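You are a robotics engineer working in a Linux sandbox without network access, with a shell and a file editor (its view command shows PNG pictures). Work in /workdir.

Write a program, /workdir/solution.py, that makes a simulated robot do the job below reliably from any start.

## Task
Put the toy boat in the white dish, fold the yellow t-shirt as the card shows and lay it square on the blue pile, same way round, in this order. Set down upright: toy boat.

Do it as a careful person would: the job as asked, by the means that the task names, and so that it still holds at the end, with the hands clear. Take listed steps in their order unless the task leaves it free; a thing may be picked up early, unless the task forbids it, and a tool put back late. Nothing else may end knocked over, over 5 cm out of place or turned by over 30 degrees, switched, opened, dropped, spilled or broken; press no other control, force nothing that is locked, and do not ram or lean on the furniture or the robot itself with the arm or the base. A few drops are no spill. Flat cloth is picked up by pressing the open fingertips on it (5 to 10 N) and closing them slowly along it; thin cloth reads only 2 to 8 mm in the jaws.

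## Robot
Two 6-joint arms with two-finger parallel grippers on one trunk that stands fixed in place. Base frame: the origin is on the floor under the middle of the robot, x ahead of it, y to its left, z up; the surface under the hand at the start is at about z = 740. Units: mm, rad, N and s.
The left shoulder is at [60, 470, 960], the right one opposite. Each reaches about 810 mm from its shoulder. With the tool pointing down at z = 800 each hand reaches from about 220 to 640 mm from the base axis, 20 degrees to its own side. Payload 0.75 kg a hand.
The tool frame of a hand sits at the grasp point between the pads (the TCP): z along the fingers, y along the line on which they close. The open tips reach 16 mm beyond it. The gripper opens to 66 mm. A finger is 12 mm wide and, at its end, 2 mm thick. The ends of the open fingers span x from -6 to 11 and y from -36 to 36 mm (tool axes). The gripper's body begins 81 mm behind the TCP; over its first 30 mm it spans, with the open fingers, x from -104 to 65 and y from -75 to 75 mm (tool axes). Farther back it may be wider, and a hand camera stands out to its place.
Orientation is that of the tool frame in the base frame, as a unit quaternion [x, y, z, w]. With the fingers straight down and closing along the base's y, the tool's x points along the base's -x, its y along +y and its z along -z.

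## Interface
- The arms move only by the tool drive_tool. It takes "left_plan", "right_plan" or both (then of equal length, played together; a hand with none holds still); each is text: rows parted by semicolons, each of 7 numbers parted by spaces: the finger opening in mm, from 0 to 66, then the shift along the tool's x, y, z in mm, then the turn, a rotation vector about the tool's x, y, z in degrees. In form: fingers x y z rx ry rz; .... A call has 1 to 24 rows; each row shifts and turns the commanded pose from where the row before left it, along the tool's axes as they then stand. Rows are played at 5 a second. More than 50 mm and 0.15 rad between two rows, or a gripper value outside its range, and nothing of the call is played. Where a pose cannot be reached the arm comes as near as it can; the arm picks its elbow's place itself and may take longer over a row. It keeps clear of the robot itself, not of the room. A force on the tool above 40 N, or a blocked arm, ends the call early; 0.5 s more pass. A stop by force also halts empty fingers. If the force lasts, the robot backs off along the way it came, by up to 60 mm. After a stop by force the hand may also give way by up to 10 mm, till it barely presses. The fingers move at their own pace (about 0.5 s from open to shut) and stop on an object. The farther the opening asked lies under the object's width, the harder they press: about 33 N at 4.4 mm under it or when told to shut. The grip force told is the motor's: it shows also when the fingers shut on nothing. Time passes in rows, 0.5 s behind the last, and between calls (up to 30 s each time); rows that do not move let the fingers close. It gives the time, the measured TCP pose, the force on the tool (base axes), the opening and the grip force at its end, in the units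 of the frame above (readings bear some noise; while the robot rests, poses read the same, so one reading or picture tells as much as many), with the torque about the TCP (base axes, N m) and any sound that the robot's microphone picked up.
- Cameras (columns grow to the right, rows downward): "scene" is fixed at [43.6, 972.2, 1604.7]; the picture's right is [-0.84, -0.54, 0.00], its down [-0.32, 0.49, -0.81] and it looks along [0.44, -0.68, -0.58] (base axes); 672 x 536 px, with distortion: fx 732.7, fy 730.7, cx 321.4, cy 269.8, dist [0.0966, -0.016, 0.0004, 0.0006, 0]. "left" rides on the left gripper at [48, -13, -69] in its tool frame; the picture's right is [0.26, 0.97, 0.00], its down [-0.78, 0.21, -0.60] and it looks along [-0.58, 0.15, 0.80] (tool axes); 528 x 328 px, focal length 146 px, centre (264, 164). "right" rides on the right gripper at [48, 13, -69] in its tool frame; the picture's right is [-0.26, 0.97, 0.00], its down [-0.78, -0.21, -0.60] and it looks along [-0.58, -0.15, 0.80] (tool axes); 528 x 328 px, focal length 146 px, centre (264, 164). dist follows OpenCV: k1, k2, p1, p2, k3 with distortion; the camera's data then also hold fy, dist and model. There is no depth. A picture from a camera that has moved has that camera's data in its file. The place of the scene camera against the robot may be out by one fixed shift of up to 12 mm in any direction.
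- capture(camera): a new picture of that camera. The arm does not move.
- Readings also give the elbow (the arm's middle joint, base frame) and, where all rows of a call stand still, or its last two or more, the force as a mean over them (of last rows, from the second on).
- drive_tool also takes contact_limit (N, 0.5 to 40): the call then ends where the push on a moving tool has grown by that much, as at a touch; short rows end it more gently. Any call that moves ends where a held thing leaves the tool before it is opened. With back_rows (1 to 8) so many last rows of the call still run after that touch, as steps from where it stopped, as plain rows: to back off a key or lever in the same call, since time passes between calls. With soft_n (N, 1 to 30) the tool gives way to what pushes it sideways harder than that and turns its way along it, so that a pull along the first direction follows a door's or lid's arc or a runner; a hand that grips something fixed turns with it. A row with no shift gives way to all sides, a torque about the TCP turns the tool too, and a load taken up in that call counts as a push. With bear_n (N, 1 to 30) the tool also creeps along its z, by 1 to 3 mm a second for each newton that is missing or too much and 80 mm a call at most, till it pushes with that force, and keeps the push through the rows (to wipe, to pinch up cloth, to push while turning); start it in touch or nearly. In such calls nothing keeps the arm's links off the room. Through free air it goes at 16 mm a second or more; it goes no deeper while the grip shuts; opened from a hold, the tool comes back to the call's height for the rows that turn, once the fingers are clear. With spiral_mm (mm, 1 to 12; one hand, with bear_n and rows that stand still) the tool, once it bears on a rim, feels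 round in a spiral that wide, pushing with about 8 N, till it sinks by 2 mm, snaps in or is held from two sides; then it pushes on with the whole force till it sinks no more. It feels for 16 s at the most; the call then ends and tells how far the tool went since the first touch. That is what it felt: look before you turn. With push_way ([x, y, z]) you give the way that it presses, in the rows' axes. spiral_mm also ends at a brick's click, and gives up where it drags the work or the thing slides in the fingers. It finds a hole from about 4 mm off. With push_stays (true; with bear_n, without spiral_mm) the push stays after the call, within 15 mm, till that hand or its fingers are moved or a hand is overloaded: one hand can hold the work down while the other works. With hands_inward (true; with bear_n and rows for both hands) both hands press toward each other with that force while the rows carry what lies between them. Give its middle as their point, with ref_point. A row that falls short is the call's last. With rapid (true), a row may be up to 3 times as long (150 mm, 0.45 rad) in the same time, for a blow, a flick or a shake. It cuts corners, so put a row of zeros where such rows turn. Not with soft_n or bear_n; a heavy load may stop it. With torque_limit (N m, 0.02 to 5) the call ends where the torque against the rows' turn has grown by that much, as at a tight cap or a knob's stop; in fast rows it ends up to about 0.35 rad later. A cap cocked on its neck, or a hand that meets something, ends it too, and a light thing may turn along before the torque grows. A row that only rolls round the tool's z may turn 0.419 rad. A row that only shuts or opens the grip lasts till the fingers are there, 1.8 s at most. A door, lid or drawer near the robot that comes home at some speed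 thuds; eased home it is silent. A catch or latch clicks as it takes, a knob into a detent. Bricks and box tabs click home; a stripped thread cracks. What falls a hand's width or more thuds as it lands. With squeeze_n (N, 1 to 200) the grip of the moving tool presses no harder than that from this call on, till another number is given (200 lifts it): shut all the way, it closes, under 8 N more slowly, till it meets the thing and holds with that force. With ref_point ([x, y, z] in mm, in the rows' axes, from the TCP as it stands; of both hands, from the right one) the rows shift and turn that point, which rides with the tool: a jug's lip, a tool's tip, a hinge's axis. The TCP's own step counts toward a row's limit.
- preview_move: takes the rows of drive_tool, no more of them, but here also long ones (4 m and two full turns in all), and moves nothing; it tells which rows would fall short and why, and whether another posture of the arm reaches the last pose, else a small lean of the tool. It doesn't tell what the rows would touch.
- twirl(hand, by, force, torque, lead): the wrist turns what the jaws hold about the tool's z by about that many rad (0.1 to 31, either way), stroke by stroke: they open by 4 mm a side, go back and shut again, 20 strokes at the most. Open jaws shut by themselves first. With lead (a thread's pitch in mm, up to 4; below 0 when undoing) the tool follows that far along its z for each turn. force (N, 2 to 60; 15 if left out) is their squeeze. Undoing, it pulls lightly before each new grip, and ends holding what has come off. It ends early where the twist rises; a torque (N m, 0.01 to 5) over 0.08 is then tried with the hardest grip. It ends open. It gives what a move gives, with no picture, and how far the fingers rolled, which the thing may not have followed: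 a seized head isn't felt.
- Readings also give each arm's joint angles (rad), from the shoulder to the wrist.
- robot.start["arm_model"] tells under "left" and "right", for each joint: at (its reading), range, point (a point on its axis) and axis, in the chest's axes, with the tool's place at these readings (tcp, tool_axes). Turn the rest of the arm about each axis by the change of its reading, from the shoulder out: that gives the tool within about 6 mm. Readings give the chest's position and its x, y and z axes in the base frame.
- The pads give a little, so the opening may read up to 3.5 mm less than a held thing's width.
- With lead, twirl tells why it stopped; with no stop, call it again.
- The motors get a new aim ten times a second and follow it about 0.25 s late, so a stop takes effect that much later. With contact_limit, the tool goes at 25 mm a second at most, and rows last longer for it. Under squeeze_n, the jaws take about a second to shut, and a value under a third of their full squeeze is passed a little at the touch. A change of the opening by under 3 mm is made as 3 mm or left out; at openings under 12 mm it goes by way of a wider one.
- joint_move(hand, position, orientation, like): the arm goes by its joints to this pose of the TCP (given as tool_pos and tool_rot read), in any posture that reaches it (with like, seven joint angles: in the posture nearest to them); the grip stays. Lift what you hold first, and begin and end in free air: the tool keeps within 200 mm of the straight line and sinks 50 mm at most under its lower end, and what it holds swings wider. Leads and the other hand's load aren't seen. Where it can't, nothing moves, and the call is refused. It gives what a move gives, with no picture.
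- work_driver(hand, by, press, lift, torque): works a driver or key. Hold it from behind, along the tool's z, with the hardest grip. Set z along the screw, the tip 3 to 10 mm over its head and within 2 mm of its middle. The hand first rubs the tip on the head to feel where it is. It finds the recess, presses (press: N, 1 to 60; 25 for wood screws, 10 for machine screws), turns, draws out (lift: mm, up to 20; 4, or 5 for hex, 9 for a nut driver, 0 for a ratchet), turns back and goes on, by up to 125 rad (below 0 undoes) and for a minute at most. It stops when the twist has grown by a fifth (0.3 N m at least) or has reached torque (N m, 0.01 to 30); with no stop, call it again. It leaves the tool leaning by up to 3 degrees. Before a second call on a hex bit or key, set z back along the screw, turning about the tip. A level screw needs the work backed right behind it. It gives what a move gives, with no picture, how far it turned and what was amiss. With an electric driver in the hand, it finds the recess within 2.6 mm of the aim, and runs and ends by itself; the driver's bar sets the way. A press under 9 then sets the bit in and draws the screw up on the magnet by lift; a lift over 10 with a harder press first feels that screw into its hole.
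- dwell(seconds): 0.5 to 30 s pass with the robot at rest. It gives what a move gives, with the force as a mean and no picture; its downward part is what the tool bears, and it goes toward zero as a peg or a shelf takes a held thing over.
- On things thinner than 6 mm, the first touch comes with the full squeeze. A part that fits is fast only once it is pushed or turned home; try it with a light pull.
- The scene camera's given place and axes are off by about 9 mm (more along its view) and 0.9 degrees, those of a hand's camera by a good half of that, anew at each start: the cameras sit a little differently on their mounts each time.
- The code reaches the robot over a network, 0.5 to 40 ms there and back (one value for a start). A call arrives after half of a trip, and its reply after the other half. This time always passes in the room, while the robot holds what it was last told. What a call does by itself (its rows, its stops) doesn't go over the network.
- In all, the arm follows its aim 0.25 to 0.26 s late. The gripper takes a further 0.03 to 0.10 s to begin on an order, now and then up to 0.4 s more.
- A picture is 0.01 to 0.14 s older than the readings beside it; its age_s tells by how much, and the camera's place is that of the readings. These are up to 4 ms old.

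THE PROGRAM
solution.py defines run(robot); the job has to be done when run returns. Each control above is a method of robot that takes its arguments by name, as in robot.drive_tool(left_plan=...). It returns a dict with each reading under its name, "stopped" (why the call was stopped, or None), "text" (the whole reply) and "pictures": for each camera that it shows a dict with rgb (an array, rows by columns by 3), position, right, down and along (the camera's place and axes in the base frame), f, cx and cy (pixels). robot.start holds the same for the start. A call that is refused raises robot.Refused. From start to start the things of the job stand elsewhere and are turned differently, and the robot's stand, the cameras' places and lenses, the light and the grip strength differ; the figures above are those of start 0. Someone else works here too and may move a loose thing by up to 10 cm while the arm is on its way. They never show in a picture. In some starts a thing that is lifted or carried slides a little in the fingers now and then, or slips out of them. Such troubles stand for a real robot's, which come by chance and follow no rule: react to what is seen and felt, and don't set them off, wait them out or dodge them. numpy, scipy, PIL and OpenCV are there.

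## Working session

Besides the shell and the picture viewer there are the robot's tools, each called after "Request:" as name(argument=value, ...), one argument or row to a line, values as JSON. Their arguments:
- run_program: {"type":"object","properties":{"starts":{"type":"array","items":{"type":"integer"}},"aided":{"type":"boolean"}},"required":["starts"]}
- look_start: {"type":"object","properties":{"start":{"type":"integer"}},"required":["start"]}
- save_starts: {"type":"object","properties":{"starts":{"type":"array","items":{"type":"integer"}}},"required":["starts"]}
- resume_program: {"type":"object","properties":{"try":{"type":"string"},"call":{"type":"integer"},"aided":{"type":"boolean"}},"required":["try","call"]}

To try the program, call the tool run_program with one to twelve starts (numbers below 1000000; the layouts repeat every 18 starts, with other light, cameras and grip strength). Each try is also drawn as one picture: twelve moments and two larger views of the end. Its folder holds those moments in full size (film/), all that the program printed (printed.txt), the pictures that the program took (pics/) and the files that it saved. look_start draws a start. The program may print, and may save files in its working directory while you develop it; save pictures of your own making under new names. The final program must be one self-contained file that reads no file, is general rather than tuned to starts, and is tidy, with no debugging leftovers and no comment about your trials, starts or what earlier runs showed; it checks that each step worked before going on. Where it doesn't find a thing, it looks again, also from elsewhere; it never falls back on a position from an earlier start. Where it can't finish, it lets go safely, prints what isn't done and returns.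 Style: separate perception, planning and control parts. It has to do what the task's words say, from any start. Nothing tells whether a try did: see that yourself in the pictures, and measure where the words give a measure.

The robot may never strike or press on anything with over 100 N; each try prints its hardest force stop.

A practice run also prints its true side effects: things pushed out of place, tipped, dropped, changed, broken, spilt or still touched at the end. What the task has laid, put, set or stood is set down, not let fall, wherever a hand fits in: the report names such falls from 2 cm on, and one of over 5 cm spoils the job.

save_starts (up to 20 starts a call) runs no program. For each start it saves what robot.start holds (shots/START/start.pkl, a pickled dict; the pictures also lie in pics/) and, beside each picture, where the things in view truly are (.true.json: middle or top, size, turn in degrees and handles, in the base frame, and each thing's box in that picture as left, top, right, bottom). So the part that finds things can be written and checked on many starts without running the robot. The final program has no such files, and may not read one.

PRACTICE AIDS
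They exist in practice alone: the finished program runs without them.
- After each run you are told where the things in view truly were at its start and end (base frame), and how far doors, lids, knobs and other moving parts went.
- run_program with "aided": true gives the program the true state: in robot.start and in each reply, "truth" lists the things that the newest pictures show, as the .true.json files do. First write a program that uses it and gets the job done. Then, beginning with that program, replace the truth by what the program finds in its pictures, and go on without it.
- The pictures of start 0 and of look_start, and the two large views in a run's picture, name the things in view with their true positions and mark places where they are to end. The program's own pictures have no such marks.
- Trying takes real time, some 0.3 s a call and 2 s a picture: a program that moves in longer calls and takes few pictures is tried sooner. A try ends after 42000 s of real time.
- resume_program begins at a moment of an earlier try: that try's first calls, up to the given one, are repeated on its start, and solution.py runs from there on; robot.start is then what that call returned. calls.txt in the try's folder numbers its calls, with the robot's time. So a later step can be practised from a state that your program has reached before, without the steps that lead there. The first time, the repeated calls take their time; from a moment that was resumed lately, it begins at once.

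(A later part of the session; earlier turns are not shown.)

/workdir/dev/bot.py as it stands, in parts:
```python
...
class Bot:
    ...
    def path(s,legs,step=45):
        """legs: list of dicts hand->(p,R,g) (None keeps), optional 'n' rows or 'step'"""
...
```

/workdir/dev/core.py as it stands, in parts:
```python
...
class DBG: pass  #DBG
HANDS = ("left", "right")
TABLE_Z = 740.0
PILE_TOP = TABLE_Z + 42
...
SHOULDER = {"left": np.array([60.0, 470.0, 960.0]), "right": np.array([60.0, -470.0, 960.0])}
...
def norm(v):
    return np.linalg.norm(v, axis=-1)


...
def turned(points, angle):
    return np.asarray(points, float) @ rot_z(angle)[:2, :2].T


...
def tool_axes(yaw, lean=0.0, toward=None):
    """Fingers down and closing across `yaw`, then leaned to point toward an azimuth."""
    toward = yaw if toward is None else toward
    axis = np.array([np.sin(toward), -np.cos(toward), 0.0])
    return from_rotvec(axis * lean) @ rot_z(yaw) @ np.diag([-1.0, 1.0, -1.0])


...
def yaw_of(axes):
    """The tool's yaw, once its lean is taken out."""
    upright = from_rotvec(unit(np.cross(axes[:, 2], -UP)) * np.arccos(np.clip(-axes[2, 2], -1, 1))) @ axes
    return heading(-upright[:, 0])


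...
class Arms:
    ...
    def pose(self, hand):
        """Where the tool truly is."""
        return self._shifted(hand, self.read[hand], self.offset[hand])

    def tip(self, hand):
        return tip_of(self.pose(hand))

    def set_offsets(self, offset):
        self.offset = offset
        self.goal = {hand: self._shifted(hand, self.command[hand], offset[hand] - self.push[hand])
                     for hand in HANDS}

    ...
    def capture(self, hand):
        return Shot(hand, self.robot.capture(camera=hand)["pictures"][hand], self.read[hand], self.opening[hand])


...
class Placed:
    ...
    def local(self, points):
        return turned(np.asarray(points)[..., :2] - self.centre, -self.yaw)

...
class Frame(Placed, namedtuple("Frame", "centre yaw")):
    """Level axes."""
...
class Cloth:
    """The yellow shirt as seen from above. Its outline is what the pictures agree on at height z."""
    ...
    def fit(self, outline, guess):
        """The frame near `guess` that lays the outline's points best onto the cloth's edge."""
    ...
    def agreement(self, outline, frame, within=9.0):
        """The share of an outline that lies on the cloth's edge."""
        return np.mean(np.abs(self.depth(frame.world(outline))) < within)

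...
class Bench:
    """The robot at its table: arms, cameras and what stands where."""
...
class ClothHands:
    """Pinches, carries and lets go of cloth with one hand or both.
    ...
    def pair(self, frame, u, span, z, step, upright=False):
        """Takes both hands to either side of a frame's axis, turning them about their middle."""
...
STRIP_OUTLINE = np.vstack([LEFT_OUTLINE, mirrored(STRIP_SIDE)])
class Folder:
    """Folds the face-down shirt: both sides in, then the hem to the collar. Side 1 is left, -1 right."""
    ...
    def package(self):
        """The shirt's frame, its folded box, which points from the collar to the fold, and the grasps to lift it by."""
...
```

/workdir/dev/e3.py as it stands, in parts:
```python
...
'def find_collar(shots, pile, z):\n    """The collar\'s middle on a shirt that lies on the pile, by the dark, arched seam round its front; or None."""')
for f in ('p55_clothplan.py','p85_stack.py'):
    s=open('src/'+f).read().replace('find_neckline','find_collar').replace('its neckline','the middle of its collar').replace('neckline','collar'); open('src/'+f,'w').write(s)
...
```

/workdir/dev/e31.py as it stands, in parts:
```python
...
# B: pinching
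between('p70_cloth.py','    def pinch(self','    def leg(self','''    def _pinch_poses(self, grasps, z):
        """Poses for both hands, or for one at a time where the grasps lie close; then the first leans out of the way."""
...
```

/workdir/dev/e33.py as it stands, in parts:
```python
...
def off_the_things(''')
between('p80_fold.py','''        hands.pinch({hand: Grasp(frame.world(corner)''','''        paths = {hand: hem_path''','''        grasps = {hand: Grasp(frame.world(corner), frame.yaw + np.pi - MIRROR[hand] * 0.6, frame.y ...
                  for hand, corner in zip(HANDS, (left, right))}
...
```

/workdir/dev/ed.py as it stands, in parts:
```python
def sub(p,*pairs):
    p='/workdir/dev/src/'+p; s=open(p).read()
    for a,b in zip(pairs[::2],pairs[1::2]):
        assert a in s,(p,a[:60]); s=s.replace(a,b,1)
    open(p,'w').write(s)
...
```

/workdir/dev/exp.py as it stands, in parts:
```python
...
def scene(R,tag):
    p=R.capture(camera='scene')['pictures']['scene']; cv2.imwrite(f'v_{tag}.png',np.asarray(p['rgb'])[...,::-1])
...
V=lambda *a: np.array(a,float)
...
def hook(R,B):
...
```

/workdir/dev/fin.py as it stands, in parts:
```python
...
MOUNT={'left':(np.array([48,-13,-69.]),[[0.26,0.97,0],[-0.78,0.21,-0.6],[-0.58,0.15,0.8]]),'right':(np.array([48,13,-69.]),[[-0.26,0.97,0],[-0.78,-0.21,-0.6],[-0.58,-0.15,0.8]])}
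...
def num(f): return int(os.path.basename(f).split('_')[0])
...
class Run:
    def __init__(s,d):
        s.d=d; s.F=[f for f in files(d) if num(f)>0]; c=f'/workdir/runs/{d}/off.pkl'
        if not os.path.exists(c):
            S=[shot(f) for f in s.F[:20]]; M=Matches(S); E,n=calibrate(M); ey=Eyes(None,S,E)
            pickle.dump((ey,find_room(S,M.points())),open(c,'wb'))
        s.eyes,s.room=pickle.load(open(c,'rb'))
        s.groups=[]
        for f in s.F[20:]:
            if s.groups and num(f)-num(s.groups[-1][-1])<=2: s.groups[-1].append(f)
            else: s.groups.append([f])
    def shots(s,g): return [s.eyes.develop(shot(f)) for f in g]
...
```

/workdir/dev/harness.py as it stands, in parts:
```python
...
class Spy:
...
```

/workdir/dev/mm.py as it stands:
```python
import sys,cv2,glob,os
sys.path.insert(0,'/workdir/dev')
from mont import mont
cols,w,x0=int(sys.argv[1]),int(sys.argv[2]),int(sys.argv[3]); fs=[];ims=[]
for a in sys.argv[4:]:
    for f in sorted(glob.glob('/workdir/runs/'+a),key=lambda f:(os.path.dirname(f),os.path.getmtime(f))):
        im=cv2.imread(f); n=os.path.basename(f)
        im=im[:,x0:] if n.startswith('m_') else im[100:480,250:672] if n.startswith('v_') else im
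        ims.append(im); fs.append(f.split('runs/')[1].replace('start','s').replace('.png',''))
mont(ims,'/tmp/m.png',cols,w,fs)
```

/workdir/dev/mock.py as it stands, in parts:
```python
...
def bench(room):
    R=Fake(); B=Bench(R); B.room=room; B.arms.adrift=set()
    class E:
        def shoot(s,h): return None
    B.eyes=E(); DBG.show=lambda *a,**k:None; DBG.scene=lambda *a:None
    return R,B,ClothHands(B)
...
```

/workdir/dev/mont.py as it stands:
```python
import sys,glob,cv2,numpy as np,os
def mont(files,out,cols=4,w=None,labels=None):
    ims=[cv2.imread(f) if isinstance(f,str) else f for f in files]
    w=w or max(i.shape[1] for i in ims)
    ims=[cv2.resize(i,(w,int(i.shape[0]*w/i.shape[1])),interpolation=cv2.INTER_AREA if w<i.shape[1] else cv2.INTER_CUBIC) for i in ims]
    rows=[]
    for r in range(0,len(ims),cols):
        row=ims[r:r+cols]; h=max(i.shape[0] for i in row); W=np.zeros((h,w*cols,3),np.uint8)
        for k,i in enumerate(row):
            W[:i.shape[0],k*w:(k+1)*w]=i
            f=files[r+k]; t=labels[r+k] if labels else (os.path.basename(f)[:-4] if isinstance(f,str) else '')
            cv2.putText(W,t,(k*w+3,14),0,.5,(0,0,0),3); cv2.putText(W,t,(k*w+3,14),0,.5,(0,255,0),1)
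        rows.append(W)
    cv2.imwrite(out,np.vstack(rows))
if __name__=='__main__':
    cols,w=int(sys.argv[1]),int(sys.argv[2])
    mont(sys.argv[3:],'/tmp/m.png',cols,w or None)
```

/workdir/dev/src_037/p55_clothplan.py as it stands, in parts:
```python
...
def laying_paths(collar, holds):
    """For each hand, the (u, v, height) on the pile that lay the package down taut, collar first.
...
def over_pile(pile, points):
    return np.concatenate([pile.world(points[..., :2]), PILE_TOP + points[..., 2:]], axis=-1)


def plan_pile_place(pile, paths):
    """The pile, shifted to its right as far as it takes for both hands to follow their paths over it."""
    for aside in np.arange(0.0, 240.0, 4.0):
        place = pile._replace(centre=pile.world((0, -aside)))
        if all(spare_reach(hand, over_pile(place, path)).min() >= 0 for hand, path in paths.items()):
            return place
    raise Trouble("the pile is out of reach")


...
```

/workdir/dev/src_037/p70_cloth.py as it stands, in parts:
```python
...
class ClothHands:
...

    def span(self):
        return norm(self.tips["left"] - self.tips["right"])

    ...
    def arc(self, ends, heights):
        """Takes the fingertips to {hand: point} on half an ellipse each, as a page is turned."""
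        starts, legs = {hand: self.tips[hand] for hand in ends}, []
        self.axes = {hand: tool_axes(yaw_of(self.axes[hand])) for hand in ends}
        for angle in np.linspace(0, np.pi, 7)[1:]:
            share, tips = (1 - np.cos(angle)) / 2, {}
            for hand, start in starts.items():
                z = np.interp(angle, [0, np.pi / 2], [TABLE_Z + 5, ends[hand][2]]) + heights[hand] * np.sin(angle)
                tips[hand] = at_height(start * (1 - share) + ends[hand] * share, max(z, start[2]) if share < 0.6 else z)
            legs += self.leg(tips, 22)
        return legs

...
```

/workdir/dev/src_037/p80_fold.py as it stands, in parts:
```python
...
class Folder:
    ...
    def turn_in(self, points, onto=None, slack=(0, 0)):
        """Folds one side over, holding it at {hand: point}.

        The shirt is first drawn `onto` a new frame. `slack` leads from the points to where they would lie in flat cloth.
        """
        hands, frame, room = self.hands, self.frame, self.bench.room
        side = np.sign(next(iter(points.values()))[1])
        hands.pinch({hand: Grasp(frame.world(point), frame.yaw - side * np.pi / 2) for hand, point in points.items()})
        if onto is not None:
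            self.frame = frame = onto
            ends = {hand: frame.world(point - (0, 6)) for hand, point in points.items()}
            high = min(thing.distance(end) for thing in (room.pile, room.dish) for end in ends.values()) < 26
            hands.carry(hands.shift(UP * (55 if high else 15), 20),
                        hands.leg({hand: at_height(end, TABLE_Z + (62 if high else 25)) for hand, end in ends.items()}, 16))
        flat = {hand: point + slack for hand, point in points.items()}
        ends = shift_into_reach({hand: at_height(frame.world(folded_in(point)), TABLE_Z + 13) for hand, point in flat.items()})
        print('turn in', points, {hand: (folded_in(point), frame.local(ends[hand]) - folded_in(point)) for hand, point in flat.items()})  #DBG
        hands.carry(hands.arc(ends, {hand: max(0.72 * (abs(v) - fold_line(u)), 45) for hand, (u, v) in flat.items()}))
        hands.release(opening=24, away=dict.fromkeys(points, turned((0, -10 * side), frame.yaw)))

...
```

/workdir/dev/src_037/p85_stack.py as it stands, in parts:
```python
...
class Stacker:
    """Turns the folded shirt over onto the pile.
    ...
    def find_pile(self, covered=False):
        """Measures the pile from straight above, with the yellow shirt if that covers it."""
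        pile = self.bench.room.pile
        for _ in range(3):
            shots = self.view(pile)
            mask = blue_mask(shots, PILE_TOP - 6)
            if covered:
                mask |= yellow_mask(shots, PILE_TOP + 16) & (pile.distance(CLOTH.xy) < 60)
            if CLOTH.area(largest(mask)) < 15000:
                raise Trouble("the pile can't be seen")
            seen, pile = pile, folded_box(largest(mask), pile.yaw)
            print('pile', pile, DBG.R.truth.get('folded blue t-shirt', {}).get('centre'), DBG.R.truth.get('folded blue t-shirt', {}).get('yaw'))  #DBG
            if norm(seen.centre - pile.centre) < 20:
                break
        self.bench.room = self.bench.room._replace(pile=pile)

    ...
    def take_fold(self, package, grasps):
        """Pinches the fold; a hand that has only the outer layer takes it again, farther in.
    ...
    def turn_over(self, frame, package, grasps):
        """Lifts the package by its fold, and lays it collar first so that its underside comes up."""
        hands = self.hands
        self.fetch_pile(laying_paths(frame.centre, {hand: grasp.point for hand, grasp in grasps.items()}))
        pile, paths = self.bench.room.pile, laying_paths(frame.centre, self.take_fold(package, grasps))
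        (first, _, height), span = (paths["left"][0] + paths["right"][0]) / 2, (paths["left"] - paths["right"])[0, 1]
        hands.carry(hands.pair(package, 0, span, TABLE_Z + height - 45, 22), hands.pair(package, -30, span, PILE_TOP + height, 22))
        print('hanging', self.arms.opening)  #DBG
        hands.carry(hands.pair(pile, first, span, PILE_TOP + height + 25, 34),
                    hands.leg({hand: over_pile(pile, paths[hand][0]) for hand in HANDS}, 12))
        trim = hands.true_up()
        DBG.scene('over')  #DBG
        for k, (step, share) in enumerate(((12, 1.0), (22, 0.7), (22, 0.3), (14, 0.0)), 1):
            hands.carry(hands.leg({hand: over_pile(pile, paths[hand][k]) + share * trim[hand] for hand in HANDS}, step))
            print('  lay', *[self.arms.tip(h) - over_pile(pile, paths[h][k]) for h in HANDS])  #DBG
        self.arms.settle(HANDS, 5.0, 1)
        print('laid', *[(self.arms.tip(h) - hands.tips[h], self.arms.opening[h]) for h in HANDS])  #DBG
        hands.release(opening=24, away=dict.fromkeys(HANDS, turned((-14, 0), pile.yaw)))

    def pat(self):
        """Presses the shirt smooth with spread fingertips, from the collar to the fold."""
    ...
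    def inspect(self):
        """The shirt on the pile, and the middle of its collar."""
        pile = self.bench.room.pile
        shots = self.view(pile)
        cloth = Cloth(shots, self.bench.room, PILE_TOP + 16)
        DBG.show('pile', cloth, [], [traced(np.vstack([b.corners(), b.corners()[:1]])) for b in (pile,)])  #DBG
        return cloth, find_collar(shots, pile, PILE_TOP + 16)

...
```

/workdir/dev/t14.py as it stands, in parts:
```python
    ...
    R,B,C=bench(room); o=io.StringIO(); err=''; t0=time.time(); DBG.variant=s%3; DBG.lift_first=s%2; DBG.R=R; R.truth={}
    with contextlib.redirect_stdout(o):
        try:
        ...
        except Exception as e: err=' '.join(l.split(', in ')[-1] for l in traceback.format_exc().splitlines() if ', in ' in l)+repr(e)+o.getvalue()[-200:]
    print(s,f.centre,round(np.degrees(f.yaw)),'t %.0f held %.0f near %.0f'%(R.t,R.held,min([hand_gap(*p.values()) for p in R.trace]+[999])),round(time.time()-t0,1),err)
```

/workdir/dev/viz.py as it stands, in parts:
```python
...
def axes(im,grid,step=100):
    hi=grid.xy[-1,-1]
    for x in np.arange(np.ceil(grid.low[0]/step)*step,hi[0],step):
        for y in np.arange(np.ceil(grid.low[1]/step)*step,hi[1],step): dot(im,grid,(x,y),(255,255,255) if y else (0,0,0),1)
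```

```bash
cd /workdir/dev; cat > /tmp/e1.py <<'EOF'
from ed import *
sub('p70_cloth.py','''        self.axes = {hand: tool_axes(yaw_of(self.axes[hand])) for hand in ends}
''','',
'''    def span(self):''','''    def straighten(self):
        """From here on the hands lean no more than their reach demands."""
        self.axes = {hand: tool_axes(yaw_of(self.axes[hand])) for hand in self.tips}

    def span(self):''')
sub('p80_fold.py','''        if onto is not None:
            self.frame''','''        hands.straighten()
        if onto is not None:
            self.frame''')
EOF
PYTHONPATH=. python3 /tmp/e1.py; python3 build.py
sed -e "s/^    with contextlib.redirect_stdout(o):/    low={}; mv=B.arms.move\n    def mv2(*a,**k):\n        n=len(R.trace); r=mv(*a,**k); st=[f.name for f in traceback.extract_stack()[1:-1]]; key='.'.join(st[-3:])\n        for p in R.trace[n:]:\n            for h in HANDS:\n                if headroom(p[h],B.room)<9 and 'push' not in key: low[key+h[0]]=min(low.get(key+h[0],99),round(headroom(p[h],B.room)))\n        return r\n    B.arms.move=mv2; ps=C._press_and_shut\n    def p2(poses,op,firm,sp):\n        ps(poses,op,firm,sp)\n        for h in poses:\n            if not firm and rng.random()<0.5: B.arms.opening[h]=0.5\n    C._press_and_shut=p2\n&/" -e "s/,round(time.time()-t0,1),err)/,err,low)/" t14.py > t82.py; python3 t82.py 1 2>&1 | cut -c1-420
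```

```text
0 [ 230.7 -232. ] 31 t 379 held 113 near 15  off 130 [-172, 0] q5 2.29 {'pinch.p2._press_and_shutl': -1, 'take_fold.pinch.releasel': 8}
1 [ 232.4 -239.8] 34 t 346 held 110 near 15  off 46 [-92, 0] q5 2.51 {'pinch.p2._press_and_shutl': 8}
2 [ 231.1 -231.6] 29 t 344 held 99 near 15  off 22 [-64, 0] q5 2.31 {'pinch.p2._press_and_shutl': 0}
3 [ 223.4 -256. ] 34 t 369 held 125 near 9  off 0 [-50, 0] q5 2.55Trying again: a move would make the hands meet {'lay_flat.carryr': -11, 'lay_flat.releaser': -11, 'pinch.p2._press_and_shutl': 8}
4 [ 199.9 -248.3] 29 t 348 held 131 near 14  off 0 [] q5 3.09 {'lay_flat.carryr': -118, 'lay_flat.releaser': -135, 'view.look.travelr': -34, 'sides.turn_in.carryl': 5, 'sides.turn_in.releasel': 5}
5 [ 268.2 -345.2] 26 t 44 held 22 near 62 <module> sides turn_in pinch _pinch_posesMishap('the cloth is out of reach')275)) [ 10. 105.] 4 -5
  shut 1.5 ('right', 3.0, 0, array([ 288., -104.,  740.]), array([ 0. , -0. ,  3.4]), 26, 0) ('left', 3.0, 0, array([571.3, -29.4, 740. ]), array([ 0. , -0. ,  3.4]), -49, 45) 
 {'pinch.p2._press_and_shutl': 8}
6 [ 230.1 -235.7] 30 t 336 held 87 near 14  off 0 [-26, 0] q5 2.44 {}
7 [ 225.  -226.3] 33 t 368 held 119 near 14  off 110 [-160, 0] q5 2.42 {}
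8 [ 230.9 -231.9] 31 t 388 held 121 near 14  off 170 [-216, 0] q5 2.36 {}
9 [ 231.7 -234.6] 33 t 356 held 104 near 14  off 90 [-136, 0] q5 2.49 {}
10 [ 231.1 -232.2] 30 t 377 held 113 near 14  off 94 [-136, 0] q5 2.29 {}
11 [ 234.2 -249.3] 31 t 403 held 112 near 15  off 78 [-124, 0] q5 2.52 {}
12 [ 219.9 -226.7] 32 t 357 held 114 near -2  off 0 [-46, 0] q5 2.36 {'pinch.p2._press_and_shutl': 3}
13 [ 225.8 -216.8] 31 t 376 held 123 near 15  off 38 [-84, 0] q5 2.27 {}
15 [ 229.4 -230.9] 30 t 387 held 117 near 14  off 74 [-124, 0] q5 2.34 {}
16 [ 213.8 -212.2] 30 t 395 held 140 near 14  off 82 [-124, 0] q5 2.39 {'pinch.p2._press_and_shutl': 8}
17 [ 231.4 -231.7] 31 t 368 held 112 near 15  off 122 [-164, 0] q5 2.39 {}
14 [ 233.7 -242.7] 32 t 355 held 123 near 16  off 0 [] q5 2.34 {'sides.turn_in.carryl': 6, 'sides.turn_in.releasel': 6, 'pinch.p2._press_and_shutl': 0, 'pinch.p2._press_and_shutr': 3, 'hem.pinch.releasel': 7}
```

```bash
cd /workdir/dev; cat >> exp.py <<'EOF'

def revive(robot,src):
    import fin
    R=Spy(robot); R.start=R.dwell(seconds=0.5); B=Bench(R)
    for h in HANDS:
        m=B.arms.capture(h).mount; fin.MOUNT[h]=(m.p,m.R.T)
    r=fin.Run(src,'true.pkl'); B.room=r.room; B.eyes=r.eyes; B.eyes.arms=B.arms; B.arms.set_offsets({h:B.eyes.errors[h][:6] for h in HANDS})
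    hook(R,B); DBG.bench=B
    return R,B,ClothHands(B),r
def watch(R,B):
    """pictures from all cameras at each laying stage"""
    n=[0]
    def stage(tag):
        n[0]+=1
        for h in HANDS: cv2.imwrite(f'c_{n[0]:02d}{tag}_{h}.png',B.arms.capture(h).rgb[...,::-1])
        DBG.scene(tag); t=R.truth['yellow t-shirt']; p=B.room.pile
        P=np.array([*t['own_corners'],t['neck'],*[B.arms.tip(h) for h in HANDS]]); print('   loc',np.round(np.column_stack([p.local(P),P[:,2]-PILE_TOP])).astype(int).tolist(),[(round(np.degrees(yaw_of(B.arms.pose(h).R)-p.yaw)),np.round(turned(B.arms.pose(h).R[:2,2],-p.yaw),2).tolist()) for h in HANDS])
    DBG.stage=stage
DBG.stage=lambda tag: None
EOF
sed -i "s/def __init__(s,d):/def __init__(s,d,cache='off.pkl'):/; s#{d}/off.pkl#{d}/{cache}#" fin.py
cat > /tmp/e1.py <<'EOF'
from ed import *
sub('p85_stack.py','''            print('  lay',''','''            DBG.stage('lay')  #DBG
            print('  lay',''','''        print('hanging', self.arms.opening)  #DBG
''','''        print('hanging', self.arms.opening); DBG.stage('hang')  #DBG
''','''DBG.scene('over')  #DBG''','''DBG.scene('over'); DBG.stage('ov')  #DBG''')
EOF
PYTHONPATH=. python3 /tmp/e1.py; python3 build.py
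cat > ../solution.py <<'EOF'
import sys; sys.path.insert(0,'/workdir/dev')
from exp import *
import fin
def run(robot):
    R,B,C,r=revive(robot,'037_start148'); watch(R,B)
    try:
        cl=Cloth(r.shots([f for f in r.F if fin.num(f) in (198,200)]),B.room,TABLE_Z+10); fr=cl.fit(STRIP_OUTLINE,Frame(V(225,-235),0.55)); print(fr,cl.agreement(STRIP_OUTLINE,fr))
        K=Stacker(B,C); K.turn_over(*Folder(B,C,fr).package()); DBG.stage('free'); K.inspect(); K.pat(); K.inspect()
    except Exception: traceback.print_exc(file=sys.stdout)
EOF
python3 - <<'EOF'
from exp import *
import fin
r=fin.Run('037_start148'); cl=Cloth(r.shots([f for f in r.F if fin.num(f) in (198,200)]),r.room,TABLE_Z+10); fr=cl.fit(STRIP_OUTLINE,Frame(V(225,-235),0.55)); print(fr,cl.agreement(STRIP_OUTLINE,fr))
EOF
```

```text
Frame(centre=array([ 222.5, -262.3]), yaw=np.float64(0.5751875547395263)) 0.825
```

Request:
resume_program(
  try="037_start148",
  call=184,
  aided=true,
)

```text
start 148: the program ran to its end; ended at 309 s after 78 calls; force stops 0; side effects: none; picture: runs/038_start148/film.png
truly, at the start (base frame, mm): toy boat middle [478.0, -294.0, 757.0], turned 48.0 degrees; white dish top [644.0, -90.0, 745.0], turned -106.0 degrees; yellow t-shirt middle [288.0, -103.0, 768.0], its own corners (two of the hem, then the upper outer ends) [[265.0, -41.0, 742.0], [211.0, -115.0, 742.0], [207.0, -156.0, 741.0], [329.0, -19.0, 741.0]], the middle of its top edge [329.0, -196.0, 742.0], 21% lying open; folded blue t-shirt middle [547.0, 131.0, 771.0], turned -133.0 degrees; folded blue t-shirt middle [540.0, 125.0, 750.0], turned -136.0 degrees; folding card middle [712.0, -322.0, 872.0], turned -131.0 degrees; white dish middle [644.0, -90.0, 751.0], turned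 -106.0 degrees
truly, at the end (base frame, mm): toy boat middle [682.0, -95.0, 762.0], turned 25.0 degrees; white dish top [677.0, -100.0, 745.0], turned -110.0 degrees; yellow t-shirt middle [545.0, 156.0, 794.0], its own corners (two of the hem, then the upper outer ends) [[629.0, 127.0, 783.0], [575.0, 76.0, 784.0], [578.0, 155.0, 796.0], [612.0, 143.0, 797.0]], the middle of its top edge [649.0, 94.0, 783.0], 28% lying open; folded blue t-shirt middle [553.0, 143.0, 771.0], turned -136.0 degrees; folded blue t-shirt middle [542.0, 130.0, 750.0], turned -136.0 degrees; folding card middle [712.0, -322.0, 872.0], turned -131.0 degrees
```

```bash
cd /workdir; grep -v '^\[.*\(lay\|ov\|hang\|free\) ' runs/038_start148/out.txt | cut -c1-280; grep -o '\(lay\|ov\|hang\|free\) .*' runs/038_start148/out.txt | grep -o '\[[0-9., ]*\]$' | tr '\n' ' '; python3 dev/mm.py 4 480 0 '038*/c_*right.png' '038*/m_*.png' '038*/c_*left.png'
```

```text
Frame(centre=array([ 222.5, -262.8]), yaw=np.float64(0.5768378662725901)) 0.825
package Box(centre=array([ 327.2, -196.7]), yaw=np.float64(0.40511209070146353), size=array([208.1, 198. ])) -9.8 [array([201.4,  53. ]), array([199.2, -84.4])]
[11 t=238.7 r=17] 01package [[344.0, -135.0, 786.0], [336.0, -204.0, 795.0], [313.0, -185.0, 760.0], [279.0, -184.0, 750.0]] [237.0, -240.0, 742.0] 805.0
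pile Box(centre=array([546.2, 141.7]), yaw=np.float64(-0.7828278060804555), size=array([218.2, 189.3])) [553.0, 143.0, 771.0] -136.0
  shut 2.1 ('left', 6.8, 10.1, array([ 360. , -102.9,  740. ]), array([-0.5, -7.6,  3.7]), -67, 24) ('right', 8.4, 12.5, array([ 437.5, -229.8,  740. ]), array([ 0.4, -0.1,  9.7]), 113, 21) 
fold held {'left': 6.5, 'right': 8.0}
hanging {'left': 6.5, 'right': 8.0}
   loc [[7, -445, 74], [88, -441, 106], [38, -440, 152], [30, -426, 127], [56, -432, 58], [4, -390, 219], [141, -450, 246]] [(-32, [0.43, -0.26]), (148, [-0.31, 0.17])]
  true up {'left': array([-3.6, -1.2, -6. ]), 'right': array([-1.6, -1.7,  0.7])}
  true up {'left': array([-2.6, -0.7, -2.9]), 'right': array([0.6, 0.7, 1.6])}
  true up {'left': array([ 0.1, -0.8,  3.5]), 'right': array([1.4, 1.4, 0.9])}
[31 t=261.9 r=206] over [[682.0, 80.0, 847.0], [662.0, 14.0, 896.0], [650.0, 58.0, 926.0], [684.0, 48.0, 897.0]] [703.0, 47.0, 852.0] [ 707.4   82.6 1025.6] [ 607.2  -17.7 1025.4] [4.6, 7.6]
   loc [[138, 52, 65], [171, -8, 114], [132, 13, 144], [164, 31, 115], [176, 44, 70], [156, 72, 244], [156, -70, 243]] [(-87, [0.95, -0.19]), (80, [0.09, 0.73])]
   loc [[128, 51, 39], [163, -11, 82], [123, 14, 115], [152, 31, 87], [165, 43, 40], [150, 72, 215], [151, -71, 213]] [(-86, [0.91, -0.19]), (80, [0.09, 0.69])]
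  lay [ 0.5 -0.5  5.4] [ 2.1 -0.6  1.6]
   loc [[85, 27, 2], [89, -14, 5], [53, 24, 29], [84, 30, 13], [123, 12, -35], [50, 71, 114], [50, -75, 116]] [(-76, [0.5, -0.28]), (80, [0.04, 0.6])]
  lay [-1.3 -0.4 -0.7] [-1.6 -2.2  0.3]
   loc [[71, 42, 1], [70, -16, 12], [20, 32, 18], [54, 44, 20], [116, 31, 0], [-27, 70, 46], [-31, -78, 44]] [(-71, [0.16, -0.38]), (79, [0.02, 0.59])]
  lay [ 1.6 -4.4  2.4] [-2.4 -5.6  0.1]
   loc [[70, 42, 1], [63, -18, 11], [16, 30, 17], [46, 49, 22], [105, 39, 1], [-43, 70, 15], [-45, -75, 28]] [(-70, [0.16, -0.39]), (79, [0.01, 0.62])]
  lay [ 1.6 -4.3 -4.8] [ 1.3 -4.9  8.1]
laid (array([-2.8, -0.8, -4.1]), 4.6) (array([-2. , -3.1, -5.7]), 7.6)
   loc [[68, 47, 1], [65, -18, 8], [15, 31, 18], [45, 52, 21], [104, 43, 1], [-69, 74, 76], [-66, -80, 57]] [(-69, [0.11, -0.39]), (79, [0.01, 0.61])]
[63 t=278.3 r=348] 10pile [[628.0, 127.0, 783.0], [579.0, 83.0, 790.0], [579.0, 153.0, 800.0], [615.0, 147.0, 803.0]] [650.0, 99.0, 783.0] 831.0
[78 t=308.6 r=569] 11pile [[629.0, 127.0, 783.0], [575.0, 76.0, 784.0], [578.0, 155.0, 796.0], [612.0, 143.0, 797.0]] [649.0, 94.0, 783.0] 817.0
[6.5, 8.0] [4.6, 7.6] [4.6, 7.6] [4.6, 7.6] [4.6, 7.6] [4.6, 7.6] [23.6, 23.6] 
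```

View /tmp/m.png

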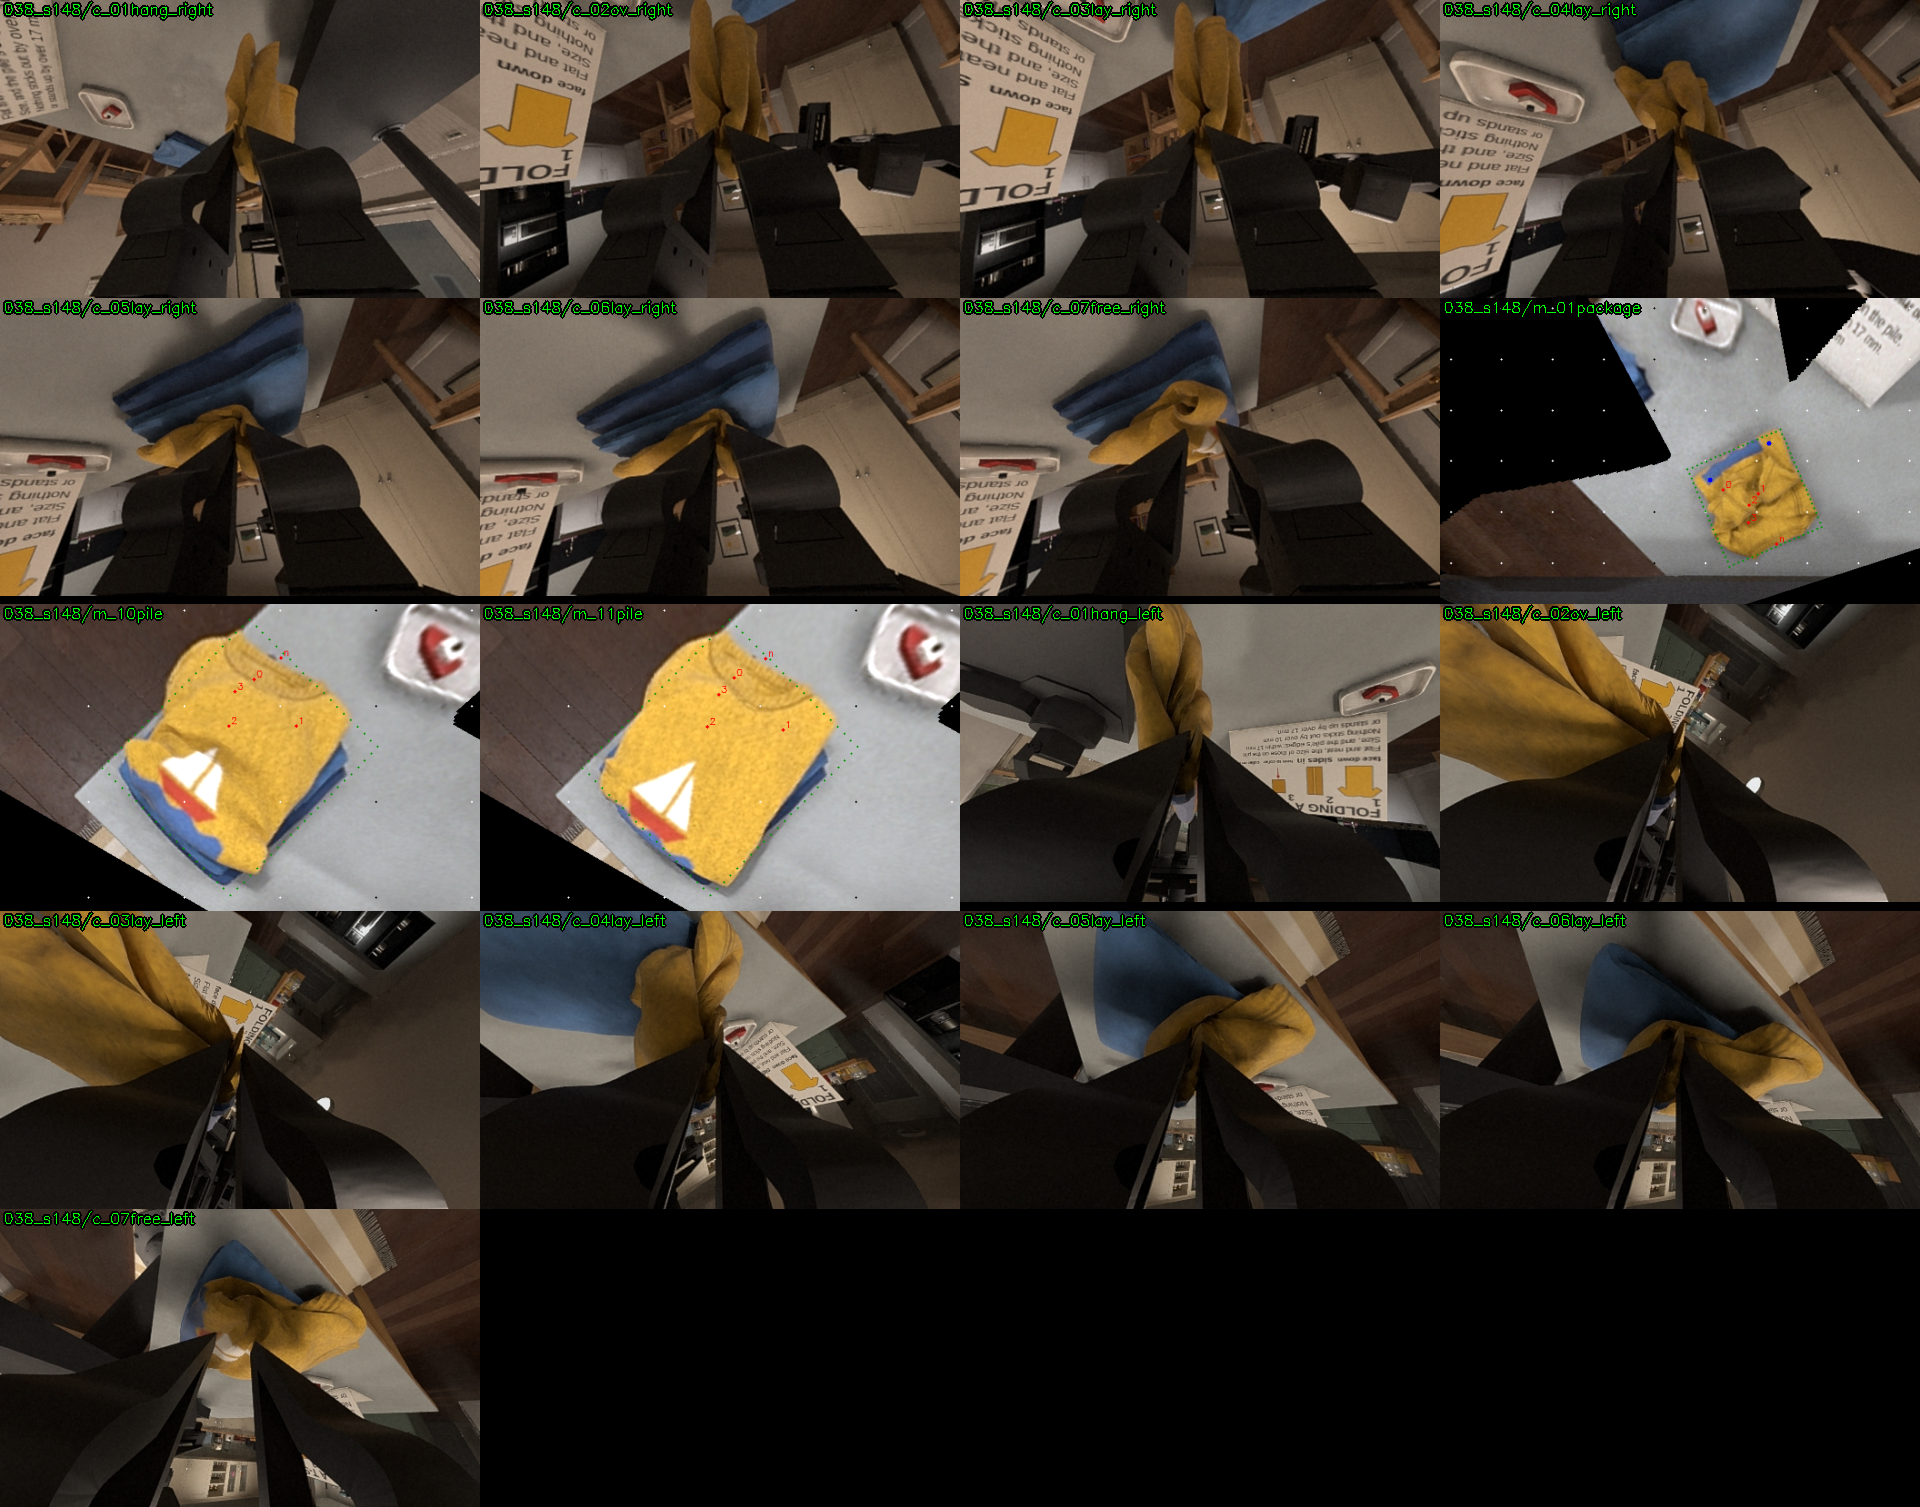

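```bash
cd /workdir/dev; cat > /tmp/e1.py <<'EOF'
from ed import *
sub('p55_clothplan.py','''def plan_pile_place(''','''def drawn_in(pile, paths):
    """The laying paths, begun nearer where the left hand would have to roll so far that cloth works out of its jaws."""
    by = np.clip(norm((over_pile(pile, paths["left"][0]) - SHOULDER["left"])[:2]) - 695, 0, 42)
    return {hand: np.vstack([path[:2] - by * np.array([(1, 0, 0.6), (1, 0, 1)]), path[2:]]) for hand, path in paths.items()}


def plan_pile_place(''')
sub('p85_stack.py','''        pile, paths = self.bench.room.pile, laying_paths(frame.centre, self.take_fold(package, grasps))
''','''        pile = self.bench.room.pile
        paths = drawn_in(pile, laying_paths(frame.centre, self.take_fold(package, grasps)))
''','hands.pair(pile, first, span, PILE_TOP + height + 25, 34)','hands.pair(pile, first - 20, span, PILE_TOP + height + 20, 34)')
EOF
PYTHONPATH=. python3 /tmp/e1.py; python3 build.py; sed -i 's/K.inspect(); K.pat(); K.inspect()/K.inspect()/' ../solution.py
```

```text
(no output)
```

Request:
resume_program(
  try="037_start148",
  call=184,
  aided=true,
)

```text
start 148: the program ran to its end; ended at 277 s after 63 calls; force stops 0; side effects: none; picture: runs/039_start148/film.png
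truly, at the start (base frame, mm): toy boat middle [478.0, -294.0, 757.0], turned 48.0 degrees; white dish top [644.0, -90.0, 745.0], turned -106.0 degrees; yellow t-shirt middle [288.0, -103.0, 768.0], its own corners (two of the hem, then the upper outer ends) [[265.0, -41.0, 742.0], [211.0, -115.0, 742.0], [207.0, -156.0, 741.0], [329.0, -19.0, 741.0]], the middle of its top edge [329.0, -196.0, 742.0], 21% lying open; folded blue t-shirt middle [547.0, 131.0, 771.0], turned -133.0 degrees; folded blue t-shirt middle [540.0, 125.0, 750.0], turned -136.0 degrees; folding card middle [712.0, -322.0, 872.0], turned -131.0 degrees; white dish middle [644.0, -90.0, 751.0], turned -106.0 degrees
truly, at the end (base frame, mm): toy boat middle [682.0, -95.0, 762.0], turned 25.0 degrees; white dish top [677.0, -100.0, 745.0], turned -110.0 degrees; yellow t-shirt middle [547.0, 150.0, 799.0], its own corners (two of the hem, then the upper outer ends) [[637.0, 135.0, 793.0], [575.0, 83.0, 802.0], [584.0, 136.0, 788.0], [605.0, 128.0, 803.0]], the middle of its top edge [644.0, 81.0, 783.0], 26% lying open; folded blue t-shirt middle [553.0, 143.0, 771.0], turned -136.0 degrees; folded blue t-shirt middle [542.0, 130.0, 750.0], turned -136.0 degrees; folding card middle [712.0, -322.0, 872.0], turned -131.0 degrees
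```

```bash
cd /workdir; cat > dev/w.sh <<'EOF'
f=$(ls -d /workdir/runs/$1*)/out.txt
grep -v '^\[.*\(lay\|ov\|hang\|free\) ' $f | cut -c1-280; grep -o '\(lay\|ov\|hang\|free\) .*' $f | grep -o '\[[0-9., ]*\]$' | tr '\n' ' '
EOF
sh dev/w.sh 039; python3 dev/mm.py 4 480 0 '039*/c_0[1-4]*.png' '039*/m_*.png'
```

```text
Frame(centre=array([ 222.5, -262.8]), yaw=np.float64(0.5766839743783901)) 0.8125
package Box(centre=array([ 327.5, -196.9]), yaw=np.float64(0.40345978007878436), size=array([207.1, 197.1])) -9.9 [array([202.4,  52.8]), array([199.2, -84.4])]
[11 t=233.2 r=8] 01package [[344.0, -135.0, 786.0], [336.0, -204.0, 795.0], [313.0, -185.0, 760.0], [279.0, -184.0, 750.0]] [237.0, -240.0, 742.0] 805.0
pile Box(centre=array([546.4, 141.8]), yaw=np.float64(-0.7877413021755211), size=array([217.6, 189.3])) [553.0, 143.0, 771.0] -136.0
  shut 2.2 ('left', 7.2, 23.7, array([ 361. , -102.5,  740. ]), array([-0. , -6.8,  4.4]), -67, 24) ('right', 8.7, 10.7, array([ 437.5, -229.8,  740. ]), array([ 2. , -0.5,  9.7]), 113, 21) 
fold held {'left': 7.2, 'right': 8.7}
hanging {'left': 7.2, 'right': 8.7}
   loc [[20, -449, 45], [86, -440, 83], [43, -437, 125], [36, -421, 96], [61, -430, 28], [6, -390, 194], [142, -450, 221]] [(-32, [0.4, -0.24]), (149, [-0.3, 0.17])]
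  true up {'left': array([-1.3,  4.2, -6. ]), 'right': array([-4.3,  3.3,  5.6])}
  true up {'left': array([2.5, 0.4, 0.8]), 'right': array([-2.8, -1.3, -4.1])}
  true up {'left': array([2.6, 0.2, 1. ]), 'right': array([-1.6,  0.5, -1.9])}
[31 t=256.2 r=226] over [[665.0, 115.0, 828.0], [621.0, 52.0, 867.0], [633.0, 90.0, 902.0], [664.0, 84.0, 882.0]] [665.0, 79.0, 824.0] [680.9 112.2 999.6] [573.4  10.2 997.9] [6.5, 8.4]
   loc [[103, 65, 46], [116, -10, 85], [98, 25, 120], [124, 43, 100], [128, 40, 42], [116, 74, 218], [112, -74, 216]] [(-80, [0.81, -0.2]), (80, [0.06, 0.69])]
   loc [[93, 54, 1], [113, -17, 40], [91, 17, 73], [115, 31, 49], [125, 25, -7], [109, 73, 168], [112, -76, 173]] [(-78, [0.75, -0.23]), (80, [0.06, 0.63])]
  lay [ 1.6 -0.2 -0.7] [ 0.6 -6.1  3.6]
   loc [[89, 52, 2], [86, -20, 6], [48, 13, 19], [71, 26, 9], [137, 11, -30], [53, 69, 114], [52, -76, 120]] [(-74, [0.49, -0.29]), (80, [0.04, 0.59])]
  lay [-0.7 -3.6 -1.2] [-1.8 -4.1  3.7]
   loc [[76, 52, 11], [67, -19, 22], [33, 21, 5], [56, 30, 17], [123, 21, -8], [-28, 70, 46], [-31, -77, 47]] [(-69, [0.17, -0.38]), (80, [0.01, 0.6])]
  lay [ 2.  -4.9  2. ] [-1.8 -5.2  3.1]
   loc [[69, 59, 13], [61, -21, 22], [32, 23, 6], [52, 33, 22], [113, 29, 1], [-46, 71, 12], [-46, -74, 29]] [(-69, [0.16, -0.38]), (79, [-0.0, 0.62])]
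  lay [ 1.2 -2.4 -8. ] [ 0.7 -3.6  8.9]
laid (array([-1.9, -0.9, -4.5]), 6.1) (array([-3.2, -4.1, -7.7]), 8.4)
   loc [[69, 59, 11], [63, -22, 20], [31, 23, 6], [51, 32, 21], [112, 26, 1], [-69, 74, 80], [-64, -81, 55]] [(-68, [0.13, -0.38]), (78, [0.02, 0.61])]
[63 t=276.9 r=401] 10pile [[637.0, 135.0, 793.0], [575.0, 83.0, 802.0], [584.0, 136.0, 788.0], [605.0, 128.0, 803.0]] [644.0, 81.0, 783.0] 830.0
[7.2, 8.7] [6.5, 8.4] [6.5, 8.4] [6.5, 8.4] [6.1, 8.4] [6.1, 8.4] [24.3, 24.3] 
```

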